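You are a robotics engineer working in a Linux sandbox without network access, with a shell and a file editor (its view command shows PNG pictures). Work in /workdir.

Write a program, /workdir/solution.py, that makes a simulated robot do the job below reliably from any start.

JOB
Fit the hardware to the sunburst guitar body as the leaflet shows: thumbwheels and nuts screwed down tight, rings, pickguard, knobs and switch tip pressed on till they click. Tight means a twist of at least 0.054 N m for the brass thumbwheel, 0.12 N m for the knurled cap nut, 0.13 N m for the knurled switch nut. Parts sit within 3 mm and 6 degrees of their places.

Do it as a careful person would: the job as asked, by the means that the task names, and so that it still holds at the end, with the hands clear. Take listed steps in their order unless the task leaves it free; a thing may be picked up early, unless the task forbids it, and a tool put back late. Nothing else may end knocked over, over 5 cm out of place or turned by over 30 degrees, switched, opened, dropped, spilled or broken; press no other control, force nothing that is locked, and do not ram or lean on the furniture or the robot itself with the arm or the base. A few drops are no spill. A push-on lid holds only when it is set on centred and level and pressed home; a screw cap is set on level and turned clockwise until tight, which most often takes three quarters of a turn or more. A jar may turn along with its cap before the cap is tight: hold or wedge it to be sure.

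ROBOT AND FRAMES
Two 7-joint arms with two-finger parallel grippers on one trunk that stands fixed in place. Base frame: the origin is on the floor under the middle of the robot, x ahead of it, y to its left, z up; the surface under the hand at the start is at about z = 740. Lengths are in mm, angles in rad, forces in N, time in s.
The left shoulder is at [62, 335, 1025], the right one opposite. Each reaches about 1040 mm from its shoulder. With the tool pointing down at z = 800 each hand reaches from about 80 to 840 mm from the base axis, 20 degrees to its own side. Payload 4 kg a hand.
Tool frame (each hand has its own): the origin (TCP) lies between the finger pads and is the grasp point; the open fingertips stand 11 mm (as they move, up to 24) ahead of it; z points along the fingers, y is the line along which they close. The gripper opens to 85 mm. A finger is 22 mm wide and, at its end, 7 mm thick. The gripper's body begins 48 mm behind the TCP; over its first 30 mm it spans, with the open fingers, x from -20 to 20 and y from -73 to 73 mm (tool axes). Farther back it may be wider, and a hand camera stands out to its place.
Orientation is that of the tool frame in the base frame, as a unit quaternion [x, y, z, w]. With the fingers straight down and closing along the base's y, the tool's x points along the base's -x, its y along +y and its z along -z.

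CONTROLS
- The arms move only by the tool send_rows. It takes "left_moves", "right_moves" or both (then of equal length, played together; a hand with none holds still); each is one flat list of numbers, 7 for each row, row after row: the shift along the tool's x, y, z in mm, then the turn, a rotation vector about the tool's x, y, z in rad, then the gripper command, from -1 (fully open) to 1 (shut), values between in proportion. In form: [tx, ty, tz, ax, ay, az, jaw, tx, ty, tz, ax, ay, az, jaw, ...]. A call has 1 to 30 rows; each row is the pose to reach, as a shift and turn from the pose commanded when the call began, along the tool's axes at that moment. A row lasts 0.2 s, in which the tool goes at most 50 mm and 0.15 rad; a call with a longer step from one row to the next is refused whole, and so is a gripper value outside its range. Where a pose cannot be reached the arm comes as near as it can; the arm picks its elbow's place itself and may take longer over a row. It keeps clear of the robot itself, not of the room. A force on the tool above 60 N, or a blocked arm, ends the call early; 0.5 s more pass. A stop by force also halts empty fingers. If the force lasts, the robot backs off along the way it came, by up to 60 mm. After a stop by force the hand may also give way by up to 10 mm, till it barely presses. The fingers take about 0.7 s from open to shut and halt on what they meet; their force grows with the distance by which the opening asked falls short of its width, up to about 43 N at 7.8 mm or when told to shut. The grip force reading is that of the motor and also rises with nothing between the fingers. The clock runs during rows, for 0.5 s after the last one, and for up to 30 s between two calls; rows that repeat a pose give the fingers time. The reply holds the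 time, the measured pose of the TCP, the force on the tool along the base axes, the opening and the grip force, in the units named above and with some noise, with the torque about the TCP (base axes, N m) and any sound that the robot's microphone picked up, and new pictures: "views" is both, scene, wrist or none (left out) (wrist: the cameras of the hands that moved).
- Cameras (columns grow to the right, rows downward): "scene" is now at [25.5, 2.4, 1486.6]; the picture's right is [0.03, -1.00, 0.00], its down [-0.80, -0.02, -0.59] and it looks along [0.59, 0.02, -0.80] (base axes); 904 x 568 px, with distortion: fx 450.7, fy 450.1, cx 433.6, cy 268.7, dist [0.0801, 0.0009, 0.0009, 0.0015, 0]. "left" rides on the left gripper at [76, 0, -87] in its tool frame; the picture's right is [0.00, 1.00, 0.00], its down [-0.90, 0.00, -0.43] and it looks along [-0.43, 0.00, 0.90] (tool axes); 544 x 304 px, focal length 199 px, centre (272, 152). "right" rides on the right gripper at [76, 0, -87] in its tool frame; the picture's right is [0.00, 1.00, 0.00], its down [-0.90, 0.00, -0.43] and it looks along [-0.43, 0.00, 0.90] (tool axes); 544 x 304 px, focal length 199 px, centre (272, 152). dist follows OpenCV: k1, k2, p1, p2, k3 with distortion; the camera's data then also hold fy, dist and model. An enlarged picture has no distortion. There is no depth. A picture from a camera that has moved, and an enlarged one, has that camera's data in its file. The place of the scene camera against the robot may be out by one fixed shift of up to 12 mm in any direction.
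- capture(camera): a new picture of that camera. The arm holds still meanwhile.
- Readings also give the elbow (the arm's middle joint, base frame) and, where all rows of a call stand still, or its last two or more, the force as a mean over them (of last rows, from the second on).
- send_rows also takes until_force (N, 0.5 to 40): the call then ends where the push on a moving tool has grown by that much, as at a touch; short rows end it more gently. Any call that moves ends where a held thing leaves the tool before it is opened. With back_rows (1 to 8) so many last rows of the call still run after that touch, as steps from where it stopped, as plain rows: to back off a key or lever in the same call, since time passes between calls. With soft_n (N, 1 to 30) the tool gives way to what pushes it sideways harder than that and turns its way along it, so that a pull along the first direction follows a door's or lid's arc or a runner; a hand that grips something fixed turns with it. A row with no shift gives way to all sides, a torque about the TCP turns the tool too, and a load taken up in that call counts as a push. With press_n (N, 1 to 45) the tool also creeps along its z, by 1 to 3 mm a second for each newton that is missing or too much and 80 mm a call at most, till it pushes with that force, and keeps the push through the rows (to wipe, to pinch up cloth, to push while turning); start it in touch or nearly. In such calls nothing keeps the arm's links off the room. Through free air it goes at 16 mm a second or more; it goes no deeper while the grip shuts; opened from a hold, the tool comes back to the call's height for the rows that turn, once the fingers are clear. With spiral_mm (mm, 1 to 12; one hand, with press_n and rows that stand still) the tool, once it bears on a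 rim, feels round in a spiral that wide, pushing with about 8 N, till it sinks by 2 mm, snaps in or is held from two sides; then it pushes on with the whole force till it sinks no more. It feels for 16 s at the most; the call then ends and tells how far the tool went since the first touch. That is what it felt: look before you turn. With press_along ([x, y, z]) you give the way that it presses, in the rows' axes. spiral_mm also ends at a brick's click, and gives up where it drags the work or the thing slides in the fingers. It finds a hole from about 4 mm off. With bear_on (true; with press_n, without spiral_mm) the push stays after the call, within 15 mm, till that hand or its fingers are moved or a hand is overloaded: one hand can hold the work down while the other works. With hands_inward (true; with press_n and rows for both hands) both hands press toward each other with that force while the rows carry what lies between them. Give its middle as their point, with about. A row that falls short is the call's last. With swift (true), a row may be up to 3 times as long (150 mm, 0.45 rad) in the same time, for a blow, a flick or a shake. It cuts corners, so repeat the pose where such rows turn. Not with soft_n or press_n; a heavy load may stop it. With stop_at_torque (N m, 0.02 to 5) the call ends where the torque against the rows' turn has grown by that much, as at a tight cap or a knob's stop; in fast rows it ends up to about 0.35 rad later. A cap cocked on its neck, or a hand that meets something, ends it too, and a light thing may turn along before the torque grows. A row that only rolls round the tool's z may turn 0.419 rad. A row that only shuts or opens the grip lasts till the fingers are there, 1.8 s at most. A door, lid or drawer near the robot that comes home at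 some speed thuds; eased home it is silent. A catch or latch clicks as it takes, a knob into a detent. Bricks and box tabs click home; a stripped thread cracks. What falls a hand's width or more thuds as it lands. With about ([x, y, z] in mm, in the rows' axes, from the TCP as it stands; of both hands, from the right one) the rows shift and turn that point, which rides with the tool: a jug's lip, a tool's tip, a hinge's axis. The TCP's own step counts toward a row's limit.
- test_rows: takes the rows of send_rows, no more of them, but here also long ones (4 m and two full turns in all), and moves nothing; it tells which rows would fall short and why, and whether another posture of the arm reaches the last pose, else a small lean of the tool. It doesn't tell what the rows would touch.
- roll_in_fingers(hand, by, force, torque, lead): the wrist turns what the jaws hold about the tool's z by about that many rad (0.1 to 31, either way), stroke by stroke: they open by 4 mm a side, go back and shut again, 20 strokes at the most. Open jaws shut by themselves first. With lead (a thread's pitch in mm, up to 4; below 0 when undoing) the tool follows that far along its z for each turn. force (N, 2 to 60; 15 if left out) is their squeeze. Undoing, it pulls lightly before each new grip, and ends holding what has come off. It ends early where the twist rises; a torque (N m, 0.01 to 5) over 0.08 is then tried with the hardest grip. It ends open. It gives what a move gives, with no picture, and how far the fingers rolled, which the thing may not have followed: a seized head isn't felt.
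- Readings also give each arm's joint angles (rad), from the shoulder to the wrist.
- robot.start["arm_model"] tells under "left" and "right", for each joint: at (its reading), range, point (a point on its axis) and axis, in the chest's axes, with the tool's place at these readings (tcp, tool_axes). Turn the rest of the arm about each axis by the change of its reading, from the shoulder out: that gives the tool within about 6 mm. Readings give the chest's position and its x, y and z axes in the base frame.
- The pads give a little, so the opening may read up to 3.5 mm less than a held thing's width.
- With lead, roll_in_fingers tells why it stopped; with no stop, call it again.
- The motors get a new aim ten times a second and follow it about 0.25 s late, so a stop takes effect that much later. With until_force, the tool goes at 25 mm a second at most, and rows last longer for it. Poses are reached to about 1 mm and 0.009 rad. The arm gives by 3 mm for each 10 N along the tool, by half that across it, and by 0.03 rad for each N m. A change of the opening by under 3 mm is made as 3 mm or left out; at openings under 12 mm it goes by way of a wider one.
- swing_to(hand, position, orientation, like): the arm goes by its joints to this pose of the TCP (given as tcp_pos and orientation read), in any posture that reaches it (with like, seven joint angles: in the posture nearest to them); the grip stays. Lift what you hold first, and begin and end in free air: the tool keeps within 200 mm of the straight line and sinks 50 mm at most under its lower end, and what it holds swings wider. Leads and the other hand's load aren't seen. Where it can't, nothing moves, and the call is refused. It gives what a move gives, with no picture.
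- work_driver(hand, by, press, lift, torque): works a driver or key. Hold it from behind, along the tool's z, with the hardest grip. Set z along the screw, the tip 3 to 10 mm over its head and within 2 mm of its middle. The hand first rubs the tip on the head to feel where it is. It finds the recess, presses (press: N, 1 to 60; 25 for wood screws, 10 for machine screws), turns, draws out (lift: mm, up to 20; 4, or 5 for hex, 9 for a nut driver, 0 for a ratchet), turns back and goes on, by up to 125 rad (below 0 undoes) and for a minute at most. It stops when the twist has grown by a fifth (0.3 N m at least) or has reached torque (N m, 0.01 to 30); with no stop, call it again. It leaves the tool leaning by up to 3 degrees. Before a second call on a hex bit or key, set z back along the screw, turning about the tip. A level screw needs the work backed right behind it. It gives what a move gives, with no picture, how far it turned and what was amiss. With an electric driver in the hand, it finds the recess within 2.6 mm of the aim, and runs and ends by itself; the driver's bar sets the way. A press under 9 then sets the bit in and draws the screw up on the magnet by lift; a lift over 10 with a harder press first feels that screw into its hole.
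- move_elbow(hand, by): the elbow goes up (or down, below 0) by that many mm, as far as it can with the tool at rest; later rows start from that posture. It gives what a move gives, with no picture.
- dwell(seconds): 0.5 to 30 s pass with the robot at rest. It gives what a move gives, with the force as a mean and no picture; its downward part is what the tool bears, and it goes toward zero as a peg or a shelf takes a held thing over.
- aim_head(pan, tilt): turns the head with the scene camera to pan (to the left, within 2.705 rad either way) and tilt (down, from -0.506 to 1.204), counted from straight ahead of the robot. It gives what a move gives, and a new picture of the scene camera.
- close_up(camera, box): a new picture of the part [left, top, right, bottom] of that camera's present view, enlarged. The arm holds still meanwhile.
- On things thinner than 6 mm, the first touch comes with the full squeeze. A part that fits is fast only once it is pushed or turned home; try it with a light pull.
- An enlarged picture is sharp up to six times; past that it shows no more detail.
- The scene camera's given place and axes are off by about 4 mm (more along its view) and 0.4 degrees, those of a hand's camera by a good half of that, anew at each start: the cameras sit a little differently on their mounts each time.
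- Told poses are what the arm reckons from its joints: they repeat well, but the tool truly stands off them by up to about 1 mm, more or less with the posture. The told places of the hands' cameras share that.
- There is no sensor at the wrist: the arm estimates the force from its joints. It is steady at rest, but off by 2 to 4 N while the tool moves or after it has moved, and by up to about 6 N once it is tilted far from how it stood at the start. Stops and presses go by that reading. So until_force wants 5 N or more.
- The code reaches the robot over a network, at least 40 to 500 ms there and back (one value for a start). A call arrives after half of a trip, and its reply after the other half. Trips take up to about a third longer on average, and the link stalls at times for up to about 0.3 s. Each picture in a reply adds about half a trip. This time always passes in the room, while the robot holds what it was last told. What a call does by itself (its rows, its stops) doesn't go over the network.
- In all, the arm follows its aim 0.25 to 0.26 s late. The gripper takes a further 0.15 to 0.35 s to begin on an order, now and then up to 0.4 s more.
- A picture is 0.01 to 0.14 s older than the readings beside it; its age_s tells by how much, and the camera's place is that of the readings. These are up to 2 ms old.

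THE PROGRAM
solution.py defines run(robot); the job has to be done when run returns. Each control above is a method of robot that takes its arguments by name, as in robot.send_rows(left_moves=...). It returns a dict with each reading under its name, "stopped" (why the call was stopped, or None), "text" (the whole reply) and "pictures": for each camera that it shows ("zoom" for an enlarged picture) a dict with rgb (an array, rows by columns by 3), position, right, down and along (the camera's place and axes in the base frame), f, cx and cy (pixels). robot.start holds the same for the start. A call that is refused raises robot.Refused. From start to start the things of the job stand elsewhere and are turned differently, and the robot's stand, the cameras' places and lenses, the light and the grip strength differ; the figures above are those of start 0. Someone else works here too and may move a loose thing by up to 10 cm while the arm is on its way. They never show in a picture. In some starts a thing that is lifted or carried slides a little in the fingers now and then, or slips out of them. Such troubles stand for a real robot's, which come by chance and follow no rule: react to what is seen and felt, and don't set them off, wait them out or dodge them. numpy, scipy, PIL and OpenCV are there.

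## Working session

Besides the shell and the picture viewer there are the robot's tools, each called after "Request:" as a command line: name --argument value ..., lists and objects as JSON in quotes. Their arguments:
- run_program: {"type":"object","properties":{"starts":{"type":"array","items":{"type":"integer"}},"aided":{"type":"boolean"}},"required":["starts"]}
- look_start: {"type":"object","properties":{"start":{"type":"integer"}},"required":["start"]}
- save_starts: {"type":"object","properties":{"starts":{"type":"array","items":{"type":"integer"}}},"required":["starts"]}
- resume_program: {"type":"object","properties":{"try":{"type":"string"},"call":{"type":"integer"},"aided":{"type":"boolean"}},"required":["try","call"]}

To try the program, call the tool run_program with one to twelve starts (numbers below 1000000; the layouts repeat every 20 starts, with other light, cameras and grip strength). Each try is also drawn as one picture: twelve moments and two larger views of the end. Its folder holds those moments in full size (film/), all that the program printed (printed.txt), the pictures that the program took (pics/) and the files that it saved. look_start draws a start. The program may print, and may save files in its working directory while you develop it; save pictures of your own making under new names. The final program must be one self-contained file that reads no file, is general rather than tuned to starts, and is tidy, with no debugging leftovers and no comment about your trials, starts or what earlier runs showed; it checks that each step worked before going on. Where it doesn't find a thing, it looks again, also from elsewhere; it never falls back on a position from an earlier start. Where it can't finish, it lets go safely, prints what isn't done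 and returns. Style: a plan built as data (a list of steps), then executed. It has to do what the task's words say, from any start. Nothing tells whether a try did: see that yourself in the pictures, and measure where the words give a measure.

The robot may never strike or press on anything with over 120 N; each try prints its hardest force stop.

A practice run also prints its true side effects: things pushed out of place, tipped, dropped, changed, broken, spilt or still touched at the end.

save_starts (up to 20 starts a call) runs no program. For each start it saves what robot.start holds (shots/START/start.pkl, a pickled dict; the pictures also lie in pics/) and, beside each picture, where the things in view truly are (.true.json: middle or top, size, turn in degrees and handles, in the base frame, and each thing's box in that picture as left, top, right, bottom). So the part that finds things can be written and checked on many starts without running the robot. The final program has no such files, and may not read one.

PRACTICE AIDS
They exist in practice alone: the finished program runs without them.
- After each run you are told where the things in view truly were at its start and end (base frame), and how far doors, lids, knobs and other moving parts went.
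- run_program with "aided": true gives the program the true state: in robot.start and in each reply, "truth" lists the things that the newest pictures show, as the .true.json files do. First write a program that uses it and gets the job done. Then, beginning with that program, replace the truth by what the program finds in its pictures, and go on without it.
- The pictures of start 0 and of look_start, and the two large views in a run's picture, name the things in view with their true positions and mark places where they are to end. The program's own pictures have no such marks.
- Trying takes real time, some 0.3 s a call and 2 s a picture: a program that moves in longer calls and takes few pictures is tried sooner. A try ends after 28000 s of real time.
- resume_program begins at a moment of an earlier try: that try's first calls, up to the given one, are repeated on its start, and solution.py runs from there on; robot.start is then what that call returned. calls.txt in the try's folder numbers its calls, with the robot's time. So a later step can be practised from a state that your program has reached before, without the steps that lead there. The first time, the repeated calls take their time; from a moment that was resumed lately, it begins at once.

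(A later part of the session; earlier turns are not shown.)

```bash
cd /workdir/dev; cat src/70_grasp.py src/80_cell.py
```

```text
# ---------------------------------------------------------------- choosing grips

ACROSS = spin(np.pi / 2) @ POINT_DOWN
PITCHES = np.radians([0, *(sign * a for a in (6, 12, 18, 25, 35, 45, 55, 65, 78, 90) for sign in (-1, 1))])
CORNER_PITCHES = {0.54: 1.8, 0.66: 1.35, 0.79: 1.0, 0.91: 0.9}  # with what they cost
PLAYS = {4.5: 0.0, 2.2: 0.3}  # room beside a part for each open finger, with what it costs
PAD_INSET = 1.8  # the pads begin this far behind the fingertips
PARTING = 2.5
HOVER = 45.0
DROP = 3.0  # how far the fingertips may stand out under a part that is laid down

# A hold is a pair of faces on a part, either side of the x of its middle. The fingers may go depth under that middle.
Hold = namedtuple("Hold", "middle width tall depth reach cost")
LESSER_HOLDS = {BRIDGE: [Hold(frame((0, 0, 11.1)), 5.3, 4.2, 1.9, 10, 0.3)],
                RING: [Hold(frame((21.6, 0, 4)), 3.75, 8, np.inf, 10, 0.3)]}

Grip = namedtuple("Grip", "cost arm grasp width play pick goal")
NO_GRIP = Grip(np.inf, *[None] * 6)


def holds(kind, upset):
    reach = 40 if kind in (TAIL, BRIDGE) else 20
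    main = Hold(frame((0, 0, kind.waist.mean())), kind.width, np.ptp(kind.waist), np.inf, reach, 0)
    flat_sides = Hold(frame((0, 0, kind.height / 2), (0, np.pi / 2, 0)), kind.height, kind.width, np.inf, 20, 0)
    return [main, *([flat_sides] * (not kind.round) if upset else LESSER_HOLDS.get(kind, []))]


@lru_cache(maxsize=None)
def grasps(kind, upset):
    """The ways to hold a part: costs, widths and tool poses in its frame; then costs and poses for each sideways lean.

    A long part may be taken with the tool leaning sideways, as it rights itself between the pads.
    An upset part is approached from all round.
    """
    sides = [np.eye(4)] if len(kind.turns) > 1 else [np.eye(4), spin(np.pi)]
    leans = np.array([0] if kind.round else [0, -0.1, 0.1, -0.2, 0.2, -0.3, 0.3])
    pitches = np.radians(np.arange(-180, 180, 10)) if upset else PITCHES
    ways = []
    for hold in holds(kind, upset):
        tip, level = fingertips(hold.width), hold.tall / 2
        rolls = hold.middle @ np.array([frame(turn=(0, lean, 0)) for lean in leans]) @ inverse(hold.middle)
        heights = np.linspace(-level - 6, level, 120)
        alongs = [0] if kind.round else range(-hold.reach, hold.reach + 1, 20 if upset else 10)
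        asides = np.linspace(-10, 10, 5 if upset else 9) if kind.round or upset else [0]
        depths = level - 0.25 + np.arange(-12, 12, 2 if upset else 0.75)
        for pitch, along, aside, depth, side in product(pitches, alongs, asides, depths[abs(depths - 1) < 8], sides):
            grasp = frame((0, along, 0), (pitch, 0, 0)) @ ACROSS @ frame((aside, 0, depth - tip)) @ side
            x, _, z = carry(inverse(grasp), (0, along, 0) + heights[:, None] * UP).T
            held = ((np.abs(x) < 10.8) & (z < tip - PAD_INSET)) * (hold.tall + 6) / len(heights)
            cover, deep = (held[heights >= -level - beyond].sum() for beyond in (0, 1))
            if cover > 0.7 and -carry(grasp, [(-11, 0, tip), (11, 0, tip)])[:, 2].min() < hold.depth:
                cost = (hold.cost + 2 / min(deep, 10) - 2 / min(hold.tall + 1, 10) + 0.2 * abs(np.sin(pitch))
                        + 0.002 * aside ** 2 + 0.3 * (abs(aside) > 8) + 0.012 * abs(along) + 0.003 * abs(depth))
                both_hold = np.abs(leans) * hold.width / 2 <= max(held.sum() - 1, 0)
                grasp = hold.middle @ grasp
                ways.append((cost, hold.width, grasp, np.where(both_hold, 2 * np.abs(leans), np.inf), rolls @ grasp))
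    if kind.height < PAD_INSET:  # so thin a part comes off a floor only between the pads' lowest corners
        for sign, (pitch, cost) in product((-1, 1), CORNER_PITCHES.items()):
            corner = frame((11 * sign, 0, -fingertips(kind.width)))
            grasp = frame((0, 1.2 * sign, 0.5), (sign * pitch, 0, 0)) @ ACROSS @ corner
            ways.append((cost, kind.width, grasp, [0], [grasp]))
    return tuple(np.array(column) for column in zip(*ways))


def crowding(poses, points, reliefs):
    """What it costs that the gripper comes near things at these poses; infinite where it would touch them."""
    close, roomy = (clearance(poses, points, relief) for relief in reliefs)
    free = (close > 0.2) & (clearance(lifted(poses, HOVER), points, reliefs[0]) > 3)
    return np.where(free, 0.06 * np.maximum(2.5 - close, 0) ** 2 + 0.2 * (roomy < 0), np.inf)


def likeness(poses, other):
    """Which of the tool poses are much the same as the other."""
    near = np.linalg.norm(poses[..., :3, 3] - other[:3, 3], axis=-1) < 12
    return near & ((poses[..., :3, :3] * other[:3, :3]).sum((-1, -2)) > 2.9)


def best_grip(part, goals, penalties, arms, bench, reliefs, failed, limit, upset):
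    """The easiest way for one hand to take a part to one of the goals. Picks like the failed ones cost more."""
    costs, widths, ways, extras, leaned = grasps(part.kind, upset)
    picks = np.concatenate([part.pose @ turn @ leaned for turn in part.kind.turns], 1)
    places = goals @ ways[:, None]
    extras = np.tile(extras, len(part.kind.turns)) + sum(0.4 * likeness(picks, pick) for pick in failed)
    best = NO_GRIP._replace(cost=limit)
    for arm in arms:
        taking, leaving = arm.strain(bench @ picks) + extras, arm.strain(bench @ places) + penalties
        bounds = costs + taking.min(1) + leaving.min(1)
        for i in np.argsort(bounds):
            if bounds[i] >= best.cost:
                break
            take, leave = np.array([costs[i] + taking[i] + extra for extra in PLAYS.values()]), leaving[i]
            for row, play in zip(take, PLAYS):
                hopeful = row + leave.min() < best.cost
                row[hopeful] += crowding(picks[i, hopeful], gripper_points(widths[i], play), reliefs)
                row[~hopeful] = np.inf
            hopeful = take.min() + leave < best.cost
            leave[hopeful] += crowding(places[i, hopeful], gripper_points(widths[i], PARTING), reliefs)
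            if take.min() + leave.min() < best.cost:
                row, column = np.unravel_index(take.argmin(), take.shape)
                best = Grip(take.min() + leave.min(), arm, ways[i], widths[i], list(PLAYS)[row], picks[i, column],
                            goals[leave.argmin()])
    return best if best.arm else NO_GRIP


def stages(kind, arms, bench, relief, upset):
    """Poses on free, flat spots near to both arms, where a part can be laid down and taken anew.

    They are level. A tall round part that is upset may also be laid on its side, with its top toward the robot.
    """
    lying = frame((kind.height / 2, 0, kind.width / 2), (0, -np.pi / 2, 0))
    bearings = (-0.6, 0.6) if upset and kind.round and kind.height > kind.width / 2 else ()
    spots = carry(bench, np.dstack([CHART, 0 * relief]))
    far = np.max([np.linalg.norm(spots - arm.shoulder, axis=2) for arm in arms], 0) / 100
    busy = (relief > ON_BOARD) | ~patch(np.add(BENCH, (45 * upset, 0)))
    for heading in [0] if kind.round else np.arange(8 // len(kind.turns)) * np.pi / 4:
        for level in (ON_MAT, ON_BOARD):
            flat = cv2.erode(np.float32(relief == level), np.ones((7, 7)))
            score, place, _ = best_match(200 * flat - far, 50 * busy, [stencil(kind.footprint(spin(heading)), 28)])
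            if score > 185:
                stage = frame((*place, level), (0, 0, heading))
                yield from [stage] + [stage @ spin(bearing) @ lying for bearing in bearings]


def tumbles(kind, stage):
    """Poses on an edge from which a part falls onto the stage, or at least onto a side, with their penalties."""
    poses, penalties = [stage], [0.0]
    for bearing in np.arange(0, 6.2, np.pi / (6 if kind.round else 2)):
        way = spin(bearing)[:3, 0]
        extent = (kind.shell @ way).max()
        critical = 0.85 * np.arctan(extent / kind.waist.mean()) * (extent < kind.width)
        for tilt in np.radians(np.arange(10, 91, 8)):
            pose = stage @ frame(extent * way, tilt * np.cross(UP, way)) @ frame(-extent * way)
            for turn in [spin(bearing + k * np.pi / 2) for k in (-1, 1)] if kind.round else [np.eye(4)]:
                poses.append(pose @ turn)
                penalties.append(2 * tilt + 2 * (tilt > critical))
    upright = [stage @ turn for turn in kind.turns[1:]]
    return np.array(upright + poses), np.r_[np.zeros(len(upright)), penalties]


# ---------------------------------------------------------------- moving and looking round the bench

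class Cell:
    """Both arms at the bench, with what is known of the things on it.

    The poses of the body and of loose parts are in the bench's frame, those of fitted parts in the body's.
    """

    def __init__(self, robot):
        self.link = Link(robot)
        self.arms = [Arm(self.link, "left"), Arm(self.link, "right")]
        self.scene = View(robot.start["pictures"]["scene"])
        self.bench = self.bench_in_scene = self.earlier_views = self.busy_arm = None
        self.body = np.eye(4)
        self.boards, self.loose, self.fitted, self.on_rests = [], [], [], []

    @property
    def floors(self):
        return relief_of(self.boards, 0, self.body)

    def fitted_blocks(self, body):
        return [(kind.footprint(body @ pose), kind.levels(pose)[1], 0.5) for kind, pose in self.fitted]

    def reliefs(self, margins=(1.5, 5)):
        """The heights of all things on the bench, grown by a close and by a roomy margin."""
        blocks = self.boards + self.fitted_blocks(self.body)
        blocks += [(shifted(np.add(box(1.5, 1.5), place), self.body), edges[:, 2].max(), 1)
                   for place, edges in UPRIGHTS.items()]
        blocks += [(kind.footprint(pose), kind.levels(pose)[1] + 5, 2.5) for kind, pose in self.loose]
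        blocks += [(kind.footprint(pose), kind.levels(pose)[0], 1) for kind, pose in self.on_rests]
        return [relief_of(blocks, grow, self.body) for grow in margins]

    def landmarks(self):
        """The edges that show on the body as far as it is fitted, in its own frame."""
        edges = np.vstack([BODY_EDGES, *(posed_edges(kind.edges, pose) for kind, pose in self.fitted)])
        return edges[edges[:, 2] > read_chart(relief_of(self.fitted_blocks(np.eye(4))), edges) - 0.3]

    def headroom(self, arm, poses, relief):
        points = gripper_points(arm.opening)
        if arm.load:
            points = np.vstack([points, carry(arm.load.pose, arm.load.kind.shell[::3])])
        return clearance(inverse(self.bench) @ np.array(poses), points, relief)

    def take_over(self, arm):
        """Make this the one arm at work."""
        if self.busy_arm not in (None, arm):
            self.park(self.busy_arm)
        self.busy_arm = arm

    def travel(self, arm, goal):
        """Go to a pose, straight if the way is free, else higher up and farther from the leaflet."""
        self.take_over(arm)
        if arm.reading("joint angles")[5] < 0:  # the wrist has flipped over
            self.unwind(arm)
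        reliefs = self.reliefs()

        def aside(pose, height, limit):
            x, y, z = carry(inverse(self.bench), pose[:3, 3])
            return arm.posed(carry(self.bench, (min(x, limit), y, max(z, height))), arm.roll(pose), pose[:3, 2])

        if self.headroom(arm, [goal], reliefs[0])[0] < 1:
            raise Trouble(f"no room for the {arm.name} hand")
        for detour in [None, (120, np.inf), (120, 90), (200, 90), (120, 20), (260, 20)]:
            poses = arm.path([aside(end, *detour) for end in (arm.pose, goal) if detour] + [goal])
            rooms = [self.headroom(arm, [arm.pose, *poses], relief) for relief in reliefs]
            if all(room.min() > min(12, room[0], room[-1]) - 1 for room in rooms):
                return arm.follow(poses)
        raise Trouble(f"no free way for the {arm.name} arm")

    def park(self, arm):
        goal = arm.posed(np.array([380.0, 520 * arm.side, 1050]), np.clip(arm.roll_now, -2.3, 2.3))
        if self.bench is None:
            arm.follow(arm.path([goal]))
        else:
            self.travel(arm, goal)
        self.unwind(arm)
        self.busy_arm = None

    def unwind(self, arm):
        """Swing joints that have wound up back to their easy posture, in stages, if the way there is free."""
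        joints = np.array(arm.reading("joint angles"))
        easy = np.r_[EASY_POSTURE, np.clip(joints[6], -2.3, 2.3)]
        widest, way = np.abs(easy - joints).max(), [arm.reckon(stop) for stop in np.linspace(joints, easy, 30)]
        if widest > 0.8 and (self.bench is None or self.headroom(arm, way, self.reliefs()[1]).min() > 25):
            for stop in np.linspace(joints, easy, int(widest / 0.6) + 2)[1:]:
                arm.swing(stop)

    def handiest(self, pose):
        """The arm that has to lean least to point down at a pose; the one at work if there is little in it."""
        above = carry(self.bench, pose[:3, 3] + 30 * UP)
        return min(self.arms, key=lambda arm: tilt_of(arm.posed(above, 0) @ POINT_DOWN)
                   + np.linalg.norm(above - arm.shoulder) / 1e5 - 0.01 * (arm is self.busy_arm))

    def viewpoints(self, arm, place, anew=False):
        """Two tool poses that show a place from either side; anew, from other sides."""
        relief = self.reliefs()[1]
        roll, apart = (arm.roll_now - np.copysign(1.6, arm.roll_now), 75) if anew else (arm.roll_now, 45)
        ways = product((0, 0.25, 0.5, 0.8), np.arange(8) * np.pi / 4, np.linspace(-2.4, 2.4, 13), (110, 170))
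        for lean, bearing, turn, back in sorted(ways, key=lambda w: w[0] + 0.1 * abs(w[2] - roll) + w[3] / 150):
            axis = arm.posed(place + 100 * UP, turn, unit(lean * spin(bearing)[:3, 0] - UP))[:3, 2]
            centre = arm.posed(place - back * axis, turn, axis)
            stops = np.array([arm.eased(centre @ frame((-15, y, 0))) for y in (-apart, apart)])
            sight = np.vstack([np.linspace(place, carry(stop, CAMERA_AT), 30)[2:] for stop in stops])
            if (np.isfinite(arm.strain(stops)).all() and self.headroom(arm, stops, relief).min() > 12
                    and clearance(inverse(self.bench), sight, FURNITURE) > 0):
                return list(stops)
        raise Trouble("no room to look")

    def look(self, arm, points, margin, anew=False):
        """Two close-ups of points on the bench, taken with the empty hand."""
        points = carry(self.bench, points)
        if arm.opening < WIDE_OPEN:
            arm.jaws(WIDE_OPEN)
        return self.pictures_from(arm, self.viewpoints(arm, points.mean(0), anew), points, margin)

    def pictures_from(self, arm, stops, points, margin):
        views = []
        for stop in sorted(stops, key=lambda stop: gap(stop, arm.pose)[0]):
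            self.travel(arm, stop)
            views.append(arm.picture(points, margin))
        return views

    def scene_views(self):
        """The left and the right half of the bench from the scene camera, with the arms out of the way."""
        if self.busy_arm:
            self.park(self.busy_arm)
        seen = inverse(self.scene.camera) @ self.bench_in_scene
        halves = [carry(seen, block((-190, 300), ys, (0, 40))) for ys in ((0, 540), (-560, 0))]
        return [View(self.link.close_up("scene", self.scene.box_round(half, 55))) for half in halves]

    def hand_views(self):
        """The left and the right half of the bench from the hands' cameras."""
        views = []
        for arm in self.arms:
            above = arm.posed(carry(self.bench, (70, 290 * arm.side, 380)), 0)
            views += self.pictures_from(arm, [above], carry(self.bench, [(70, 290 * arm.side, 0)]), 1000)
        return views

    def find_body(self):
        """Find the body with the scene camera, turning the head if need be."""
        for aim in [None, (0.0, 0.9), (0.3, 0.8), (-0.3, 0.8)]:
            if aim:
                self.scene = View(self.link.call("aim_head", pan=aim[0], tilt=aim[1])["pictures"]["scene"])
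            whole = View(self.link.close_up("scene", [0, 0, *self.scene.rgb.shape[1::-1]]))
            self.bench_in_scene = rough = spot_body(whole)
            self.earlier_views = self.scene_views()
            guesses = [moved(rough, rise * UP) @ spin(turn) for rise in (-12, -4, 4, 12) for turn in (-0.05, 0, 0.05)]
            self.bench_in_scene, support = search(BODY_EDGES, self.earlier_views, guesses, lattice(36, 1.5), 1.3,
                                                  [3, 3, 6, 0.007, 0.007, 0.02], keep=4)
            if support > 0.55:
                self.bench = levelled(self.bench_in_scene, TABLE)
                self.boards = spot_boards(self.earlier_views, self.bench_in_scene)
                return
        raise Trouble("the guitar body was not found")

    def calibrate(self, arm):
        """Measure how the hand's camera sits, and where exactly the body lies."""
        for x in (-20, -45, 5):
            spots = [(x - 15, 140, FACE), (x, 30, FACE), (x + 25, -70, FACE)][::arm.side]
            views = []
            for spot, roll in zip(carry(self.bench, spots), np.copysign(1, arm.roll_now) * np.array([2.4, 0.3, -1.8])):
                views += self.pictures_from(arm, [arm.posed(spot + 75 * UP, roll)], spot[None], 105)
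            mount, bench, support = calibrate(views, self.bench)
            if support > 0.6:
                arm.mount, self.bench = mount, bench
                return
        raise Trouble(f"the {arm.name} hand's camera does not make out the body")

    def follow_body(self):
        """Measure anew where the body lies, as the work may have dragged it over its mat."""
        marks = self.landmarks()
        views = self.look(self.handiest(self.body), carry(self.body, marks[:, :3]), 10)
        guesses = [self.bench @ self.body @ spin(turn) for turn in np.arange(-0.08, 0.09, 0.01)]
        pose, support = search(marks, views, guesses, lattice(20, 1.2), 0.9, [2, 2, 1, 1e-4, 1e-4, 0.01], keep=3)
        if support > 0.45:
            self.body = levelled(inverse(self.bench) @ pose, 0)
```

```bash
cd /workdir/dev; cat src/90_job.py
```

```text
# ---------------------------------------------------------------- the work

Thread = namedtuple("Thread", "pitch grip")
THREADS = {WHEEL: Thread(0.8, -0.3), CAP: Thread(1.0, 3.5), NUT: Thread(1.0, 2.2)}  # grip: fingertips over its home
SHALLOW_SEATS = (CAP, NUT)
STRADDLES = {RING: 76, WASHER: 20}  # openings for pressing a part down round what stands in its hole
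STROKE = 4.4
SPARE_TURNS = 1.0
TIGHT_TORQUE = 0.22
ATTEMPTS = 18
PATIENCE = 900  # seconds for one step


class Step(namedtuple("Step", "kind spot heading let_go home finish")):
    """Set a part on a spot of the body. It is let go at one height over the face and ends at another."""

    def seat(self, height):
        return frame((*self.spot, FACE + height), (0, 0, self.heading))


class Job(Cell):
    def __init__(self, robot, plan):
        super().__init__(robot)
        self.todo = list(plan)
        self.taken_from = None
        self.failed_picks, self.ruled_out, self.seat_in_use = [], [], False

    def prepare(self):
        for arm in self.arms:
            self.persist(self.park, arm)
        self.persist(self.find_body)
        self.survey(self.earlier_views)
        for arm in self.arms:
            self.persist(self.calibrate, arm)

    def persist(self, action, *arguments):
        """Do something, and after a mishap try it twice more."""
        for _ in range(2):
            try:
                return action(*arguments)
            except Trouble as trouble:
                print(f"Trying again: {trouble}")
                self.recover()
        return action(*arguments)

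    def survey(self, views=None, wanted=None, by_hand=False):
        """Note where those parts of the remaining steps seem to lie that are not accounted for."""
        missing = Counter(step.kind for step in self.todo) - Counter(part.kind for part in self.loose)
        if not missing:
            return
        views = views or (self.hand_views() if by_hand else self.scene_views())
        sight = (views, views, self.bench) if by_hand else (views, self.earlier_views, self.bench_in_scene)
        rests = [(part, 0.2) for part in self.on_rests]
        if missing[wanted]:  # it may have been taken for a part of like shape
            known = [(part, 0.55 if part.kind.round == wanted.round else 0.3) for part in self.loose]
            known += [(Part(kind, self.body @ pose), 0) for kind, pose in self.fitted if kind is wanted]
            known += [(part, 0.4) for part in self.ruled_out]
            self.loose[:0] = spot_parts(*sight, self.floors, [wanted], rests + known)
            missing[wanted] -= 1
        kinds = sorted(missing.elements(), key=PLAINEST_FIRST.index)
        self.loose += spot_parts(*sight, self.floors, kinds, rests + [(part, 0) for part in self.loose])

    def measure(self, part, least):
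        """The exact pose of a part that seems to lie near a pose, and the pictures' support; None if it isn't there."""
        kind, arm = part.kind, self.handiest(part.pose)
        points, rough = carry(part.pose, kind.shell), self.bench @ part.pose
        place, heading = kind.middle(rough), np.arctan2(-rough[0, 1], rough[1, 1])
        ground = cv2.erode(relief_of(self.boards + self.fitted_blocks(self.body), 0, self.body), np.ones((5, 5)))
        solid, near = ground * patch(BODY_OUTLINE), self.floors[patch(kind.footprint(part.pose), 18)]
        floors = {0, ON_MAT, ON_BOARD, FACE - CAVITY_DEPTH, FACE} & set(near) or {0}
        floors |= set(np.arange(FACE, FACE + 27, 4)) if FACE in floors else set()

        def fit(sort, upset):
            levels = sorted(floors | ({ON_REST} if ON_BOARD in floors and sort in ON_RESTS else set()))
            return locate(sort, views, place, heading, np.add(TABLE, levels), upset,
                          lambda at: clearance(inverse(self.bench) @ at, sort.shell, solid) > -2.5)

        views = self.look(arm, points, 24)
        pose, support = fit(kind, 1)
        if support < least + 0.12 or tilt_of(pose) > 0.7:
            shift = (kind.middle(pose) - place) / 2 * (support > 0.25) * [1, 1, 0]
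            place, points = place + shift, points + shift @ self.bench[:3, :3]
            views += self.look(arm, points, 24, anew=True)
            pose, support = fit(kind, 2)
        rivals = {other for other in PLAINEST_FIRST
                  if other.round == kind.round and kind.colour in (other.colour, "mixed")}
        if support < least or (support < 0.5 and any(fit(other, 0)[1] > support + 0.05 for other in rivals - {kind})):
            return None
        pose = inverse(self.bench) @ pose
        sunk = -clearance(pose, kind.shell, ground)
        return moved(pose, sunk * (0 < sunk < 2.5) * UP), support

    def forget(self, part):
        """Strike off what was taken for loose parts at the place of this part."""
        covered = patch(part.kind.footprint(part.pose), 3)
        self.loose = [other for other in self.loose if not read_chart(covered, other.pose[:3, 3])]

    def find(self, kind):
        """Find and measure a loose part of this kind, looking again and from elsewhere if need be."""
        for attempt in range(6):
            self.survey(wanted=kind, by_hand=attempt >= 4)
            part = next(part for part in self.loose if part.kind is kind)
            misses = sum(gap(pick, part.pose)[0] < 50 for pick in self.failed_picks) * (attempt < 4)
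            found = self.measure(part, 0.34 + 0.06 * min(misses, 2))
            self.loose = [other for other in self.loose if other is not part]
            if found:
                part = Part(kind, found[0])
                self.forget(part)
                return part, found[1]
            self.ruled_out.append(part)
        raise Trouble(f"the {kind.name} was not found")

    def plan_move(self, part, seat):
        """A grip that takes the part to its seat, or first to a stage from which that is clearly easier.

        Returns the grip and that stage, if any.
        """
        kind, upset = part.kind, tilt_of(part.pose) > 0.6
        turns = np.array(kind.turns)

        def grip_for(source, goals, penalties=0.0, limit=np.inf, upset=False):
            return best_grip(Part(kind, source), goals, penalties, self.arms, self.bench, reliefs, self.failed_picks,
                             limit, upset)

        for margins in ((1.5, 5), (0, 1.5)):
            reliefs = self.reliefs(margins)
            best = grip_for(part.pose, seat @ turns), None
            limit = best[0].cost - 0.6
            for stage in stages(kind, self.arms, self.bench, reliefs[0], upset) if limit > 0.4 else ():
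                onward = grip_for(stage, seat @ turns, limit=limit)
                if onward.arm:
                    goals, penalties = tumbles(kind, stage) if upset and tilt_of(stage) < 1 else (stage @ turns, 0.0)
                    relay = grip_for(part.pose, moved(goals, DROP * UP), penalties, limit - onward.cost, upset)
                    if relay.arm:
                        best, limit = (relay, stage), relay.cost + onward.cost - 0.3
            if best[0].arm:
                return best
        raise Trouble(f"no way to take hold of the {kind.name}")

    def pick(self, part, support, grip):
        kind, arm = part.kind, grip.arm
        pose, tool = self.bench @ part.pose, self.bench @ grip.pick
        self.take_over(arm)
        arm.jaws(grip.width + 2 * grip.play)
        self.travel(arm, arm.eased(lifted(tool, HOVER)))
        views = [arm.picture(carry(pose, kind.shell), 12)]
        now = search(kind.edges, views, [pose], lattice(4, 0.6), 0.6, [0.7, 0.7, 0.3, 0.005, 0.005, kind.yaw / 5])[0]
        if all_round_support(kind.edges, views, now) < max(0.65 * support, 0.26):
            raise Trouble(f"the {kind.name} is no longer where it was")
        tool = moved(tool, (kind.middle(now) - kind.middle(pose)) * [1, 1, 0])
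        arm.line(lifted(tool, 28), 8)
        if kind.height < 5 and clearance(grip.pick, gripper_points(grip.width), self.floors) < 1.5:
            arm.line(moved(tool, -8 * UP), 1.4, until_force=6)  # a thin part is taken with the fingertips on its floor
        else:
            arm.line(tool, 2.5, until_force=8)
        if (arm.pose - tool)[2, 3] > 2.5:
            raise Trouble(f"the fingers met something over the {kind.name}")
        grasp = grip.grasp @ frame((inverse(tool) @ arm.pose)[:3, 3] * [1, 0, 1])
        arm.jaws(0)
        if not max(grip.width - 5, 0.4 * grip.width) < arm.reading("gripper_width") < grip.width + 2:
            raise Trouble(f"the fingers closed to {arm.reading('gripper_width')} mm, not on the {kind.name}")
        if not arm.pulls_free():
            raise Trouble(f"the {kind.name} is stuck")
        arm.load, self.taken_from = Load(kind, inverse(grasp), grip.width), grip.pick @ inverse(grip.grasp)
        self.seat_in_use = False
        if kind in ON_RESTS and abs(kind.levels(part.pose)[0] - ON_REST) < 2.5:
            self.on_rests.append(part)
        arm.rise(35)

    def check_load(self, arm):
        """Measure how the part sits in the fingers. Returns by how much it has turned in them."""
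        kind, _, _ = before = arm.load
        view = arm.picture(carry(arm.pose @ before.pose, kind.shell), 12)
        pose, support = refit_held(kind, view, arm.pose @ before.pose)
        if support > 0.25:
            arm.load = before._replace(pose=inverse(arm.pose) @ pose)
        return gap(arm.load.pose, before.pose)[1]

    def let_go(self, arm):
        width, arm.load = arm.load.width, None
        arm.jaws(width + 2 * PARTING)
        if abs(arm.pose[2, 1]) > 0.5:  # drawn back level, the upper finger tips the part over onto its underside
            arm.line(moved(arm.pose, -16 * unit(arm.pose[:3, 2] * [1, 1, 0])), 2, until_force=8)
        arm.rise(45)

    def lay_down(self, arm, goal, landing):
        """Lower the held part to a pose and let go, so that it comes to rest as in the landing pose."""
        kind = arm.load.kind
        self.travel(arm, arm.eased(moved(self.bench @ goal @ inverse(arm.load.pose), 40 * UP)))
        self.check_load(arm)
        tool = self.bench @ goal @ inverse(arm.load.pose)
        arm.line(moved(tool, 14 * UP), 8)
        arm.line(moved(tool, -(DROP + 0.5) * UP), 1.5, until_force=6)
        self.loose.insert(0, Part(kind, landing))
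        self.on_rests = [part for part in self.on_rests if gap(part.pose, goal)[0] > 5]
        self.let_go(arm)

    def sight_seat(self, arm, step, turn):
        """Measure the step's seat from the loaded hand. Returns its pose and the height of what stands there."""
        kind, seat, marks = step.kind, step.seat(step.let_go), self.landmarks()
        marks = posed_edges(marks[read_chart(patch(kind.footprint(seat), 3), marks)], inverse(seat))
        expected, relief = self.bench @ self.body @ seat, self.reliefs()[1]
        tool = expected @ turn @ inverse(arm.load.pose)
        near = [[arm.eased(moved(tool @ frame((-15, y * (38 + kind.width / 2), -30)), rise * UP)) for y in (-1, 1)]
                for rise in (10, 25, 45, 70) if rise * np.hypot(*tool[:2, 2]) < 35]  # higher up the fingers hide it
        near = [stops for stops in near if self.headroom(arm, stops, relief).min() > 5]
        guesses = [expected @ spin(angle) for angle in ([0] if kind.round else [0, -0.025, 0.025])]
        points = carry(expected, marks[:, :3])
        for stops in near[:1] + [None]:
            views = self.pictures_from(arm, stops or self.viewpoints(arm, points.mean(0)), points, 13)
            found, support = search(marks, views, guesses, lattice(8, 0.4, (-1, 0, 1)), 0.4,
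                                    [1, 1, 0.5, 1e-4, 1e-4, kind.yaw / 8], keep=3)
            if support > 0.3:
                self.body = levelled(inverse(self.bench) @ found @ inverse(seat), 0)
                return found, marks[:, 2].max()
        raise Trouble(f"the seat of the {kind.name} is not to be seen")

    def insert(self, arm, step, turn):
        """Line the held part up with its seat by sight and lower it there. Tells whether it went on."""
        seat, entry = self.sight_seat(arm, step, turn)
        if self.check_load(arm) > 0.27:
            raise Trouble(f"the {step.kind.name} has turned in the fingers")
        tool, shallow = seat @ turn @ inverse(arm.load.pose), step.kind in SHALLOW_SEATS
        self.travel(arm, arm.eased(moved(tool, (entry + 22) * UP)))
        arm.creep_to(tool, entry + np.array([12, 7, 3]))
        self.seat_in_use = True
        stopped = arm.line(moved(tool, 0.35 * (arm.pose - tool)[:3, 3] * [1, 1, 0] - 4 * shallow * UP), 1.2,
                           until_force=7)
        if shallow or stopped or (arm.pose - tool)[2, 3] > 1.8:
            arm.send(np.zeros((8, 6)), press_n=9, spiral_mm=4, press_along=(-arm.pose[2, :3]).tolist())
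        miss = (arm.pose - tool)[:3, 3]
        if (-12 < miss[2] < 3.5 and np.linalg.norm(miss[:2]) < 6) or not arm.pulls_free():
            return True
        arm.rise(30)
        return False

    def place(self, step):
        """Bring a part to the step's seat, by way of stages if need be, and let go of it there."""
        seat = self.body @ step.seat(step.let_go)
        for _ in range(4):
            part, support = self.find(step.kind)
            if not self.seat_in_use and gap(part.pose, seat)[0] < 6:
                self.seat_in_use = True
                return
            grip = None
            try:
                grip, stage = self.plan_move(part, seat)
                self.pick(part, support, grip)
            except Trouble:
                self.loose.append(part)
                self.failed_picks += [grip.pick] if grip else []
                raise
            self.link.sounds.clear()
            if stage is not None:
                self.lay_down(grip.arm, grip.goal, stage)
            elif any(self.insert(grip.arm, step, inverse(seat) @ grip.goal) for _ in range(3)):
                return self.let_go(grip.arm)
            else:
                break
        raise Trouble(f"the {step.kind.name} could not be brought onto its seat")

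    def inspect(self, step):
        """The pose on the bench of the part on the step's seat, or None if it isn't there or is askew."""
        kind = step.kind
        edges = kind.edges[kind.edges[:, 2] >= -step.home]
        shifts = lattice(4, 0.5, np.arange(-1, step.let_go - step.home + 3, 0.7))
        for anew in (False, True):
            if anew:
                self.follow_body()
            seat = self.body @ step.seat(step.home)
            views = self.look(self.handiest(seat), carry(seat, edges[:, :3]), 12, anew)
            pose, support = search(edges, views, [self.bench @ seat], shifts, 0.5, [1, 1, 1, 0.01, 0.01, kind.yaw / 3])
            pose = inverse(self.bench) @ pose
            in_place = np.linalg.norm((pose - seat)[:2, 3]) < 4.5 and gap(pose, seat)[1] < 0.1
            if in_place and support > (0.38 if kind.round else 0.5):
                return pose
        return None

    def screw(self, step, pose):
        """Turn the part down its whole thread, till the hardest grip slips on it. Tells whether it resists a twist."""
        kind, arm, thread = step.kind, self.busy_arm, THREADS[step.kind]
        spot = carry(self.bench, (*pose[:2, 3], FACE + step.home + thread.grip))
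        axis = arm.posed(spot + fingertips(kind.width) * UP, 0)[:3, 2]
        start, opening = arm.posed(spot - fingertips(kind.width) * axis, STROKE / 2, axis), kind.width + 8
        self.travel(arm, arm.eased(moved(start, 40 * UP)))
        arm.jaws(opening)
        arm.creep_to(start, (28, 20))
        if arm.line(start, 2.5, until_force=8) and gap(arm.pose, start)[0] > 2.5:
            raise Trouble(f"the fingers met something over the {kind.name}")

        def strokes(angles, opening, push=0.0):
            return [(0, 0, push, 0, 0, angle, opening) for angle in angles]

        turns = (min(pose[2, 3] - FACE + 2, step.let_go) - step.home) / thread.pitch + SPARE_TURNS
        for stroke in range(int(np.ceil(turns * 2 * np.pi / STROKE))):
            if gap(arm.pose, start)[0] > 1:
                arm.line(start, 2)
            push = 1.0 * (stroke == 0)
            arm.send(strokes([0], 0) + strokes(np.linspace(0, STROKE, 14), 0, push)
                     + strokes(np.linspace(STROKE, 0, 12), opening, push) + strokes([0], opening))
        resists = False
        for _ in range(3):
            arm.jaws(0)
            held = arm.reading("gripper_width") > kind.width - 5
            resists = held and arm.send(strokes(np.linspace(0.07, 0.7, 10), 0), stop_at_torque=TIGHT_TORQUE)
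            if resists or not held:
                break
        arm.jaws(opening)
        arm.rise(45)
        return resists

    def press(self, step, pose):
        """Push straight down on the part with the fingertips. Tells whether it has clicked."""
        kind, arm, opening = step.kind, self.busy_arm, STRADDLES.get(step.kind, 0)
        tip = self.bench @ levelled(pose, pose[2, 3] + kind.height + fingertips(opening))
        tools = [tip @ spin(heading) @ POINT_DOWN for heading in np.arange(0, 6.2, 0.5 if kind.round else np.pi)]
        tool = min(tools, key=lambda tool: abs(arm.roll(tool) - np.clip(arm.roll_now, -1.4, 1.4)))
        self.travel(arm, arm.eased(moved(tool, 30 * UP)))
        arm.jaws(opening)
        tool = arm.eased(tool)
        for force in (30, 40):
            arm.creep_to(tool, (14, 8, 4))
            arm.line(moved(tool, -0.7 * force * UP), 0.8, until_force=force)
            clicked = step.finish is None or any(re.search("snap|click", sound) for sound in self.link.sounds)
            if clicked:
                break
        arm.rise(45)
        return clicked

    def recover(self):
        """Get the working hand clear, put back what it still holds, and park it."""
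        for attempt in range(3):
            arm = self.busy_arm
            try:
                if arm:
                    if not arm.load:
                        arm.jaws(min(round(arm.reading("gripper_width")) + 8, WIDE_OPEN))
                    arm.rise(np.clip(TABLE + 125 - arm.pose[2, 3], 0, 60))
                    if attempt:
                        self.unwind(arm)
                    if arm.load:
                        self.lay_down(arm, self.taken_from, self.taken_from)
                    self.park(arm)
                return
            except Trouble as trouble:
                print(f"While getting clear: {trouble}")

    def carry_out(self, step):
        """Do one step, making good what goes wrong on the way."""
        self.failed_picks, self.ruled_out, self.seat_in_use = [], [], False
        if not self.fitted or self.fitted[-1].kind is not step.kind:  # a twin that has strayed is to stay a change
            self.earlier_views = self.persist(self.scene_views)
        finished, finishes, troubled = False, 0, False
        deadline = self.link.state["t"] + PATIENCE
        for _ in takewhile(lambda _: self.link.state["t"] < deadline, range(ATTEMPTS)):
            try:
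                if troubled:
                    troubled = False
                    self.follow_body()
                pose = self.inspect(step) if self.seat_in_use else None
                if pose is not None and pose[2, 3] < FACE + step.home + 1.8 and (finished or finishes == 3):
                    self.fitted.append(Part(step.kind, step.seat(step.home)))
                    return self.forget(Part(step.kind, pose))
                if pose is not None and finishes < 3:
                    finished, finishes = (step.finish or Job.press)(self, step, pose), finishes + 1
                else:
                    if self.seat_in_use:
                        self.loose.insert(0, Part(step.kind, self.body @ step.seat(step.let_go)))
                    finished, finishes = step.finish is None, 0
                    self.place(step)
            except Trouble as trouble:
                print(f"{step.kind.name}: {trouble}")
                troubled = True
                self.recover()
        raise Trouble(f"the {step.kind.name} could not be fitted")


CROSSWISE = np.pi / 2

PLAN = [
    *(Step(WHEEL, spot, 0, 8.0, 3.0, Job.screw) for spot in POSTS),
    Step(TAIL, (0, 151), CROSSWISE, 3.0, 2.0, None),
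    Step(BRIDGE, (0, 101), CROSSWISE, 8.0, 7.0, None),
    *(Step(CAP, spot, 0, 20.1, 14.0, Job.screw) for spot in STUDS),
    *(Step(PICKUP, spot, CROSSWISE, -8.5, -11.0, None) for spot in CAVITIES),
    *(Step(RING, spot, CROSSWISE, 2.5, 0.0, Job.press) for spot in CAVITIES),
    Step(GUARD, (-74, -49), 0, 9.6, 6.0, Job.press),
    *(Step(kind, spot, 0, 4.0, 2.3, Job.press) for kind, spot in zip((BLACK, GOLD, GOLD), POTS)),
    Step(WASHER, SWITCH, 0, 4.5, 0.2, None),
    Step(NUT, SWITCH, 0, 8.7, 1.7, Job.screw),
    Step(TIP, SWITCH, 0, 18.3, 15.8, Job.press),
]


def run(robot):
    job = Job(robot, PLAN)
    try:
        job.prepare()
        while job.todo:
            job.carry_out(job.todo[0])
            job.todo.pop(0)
    except Trouble as trouble:
        print(f"Stopped: {trouble}. Not fitted: {', '.join(step.kind.name for step in job.todo)}.")
    job.recover()
```

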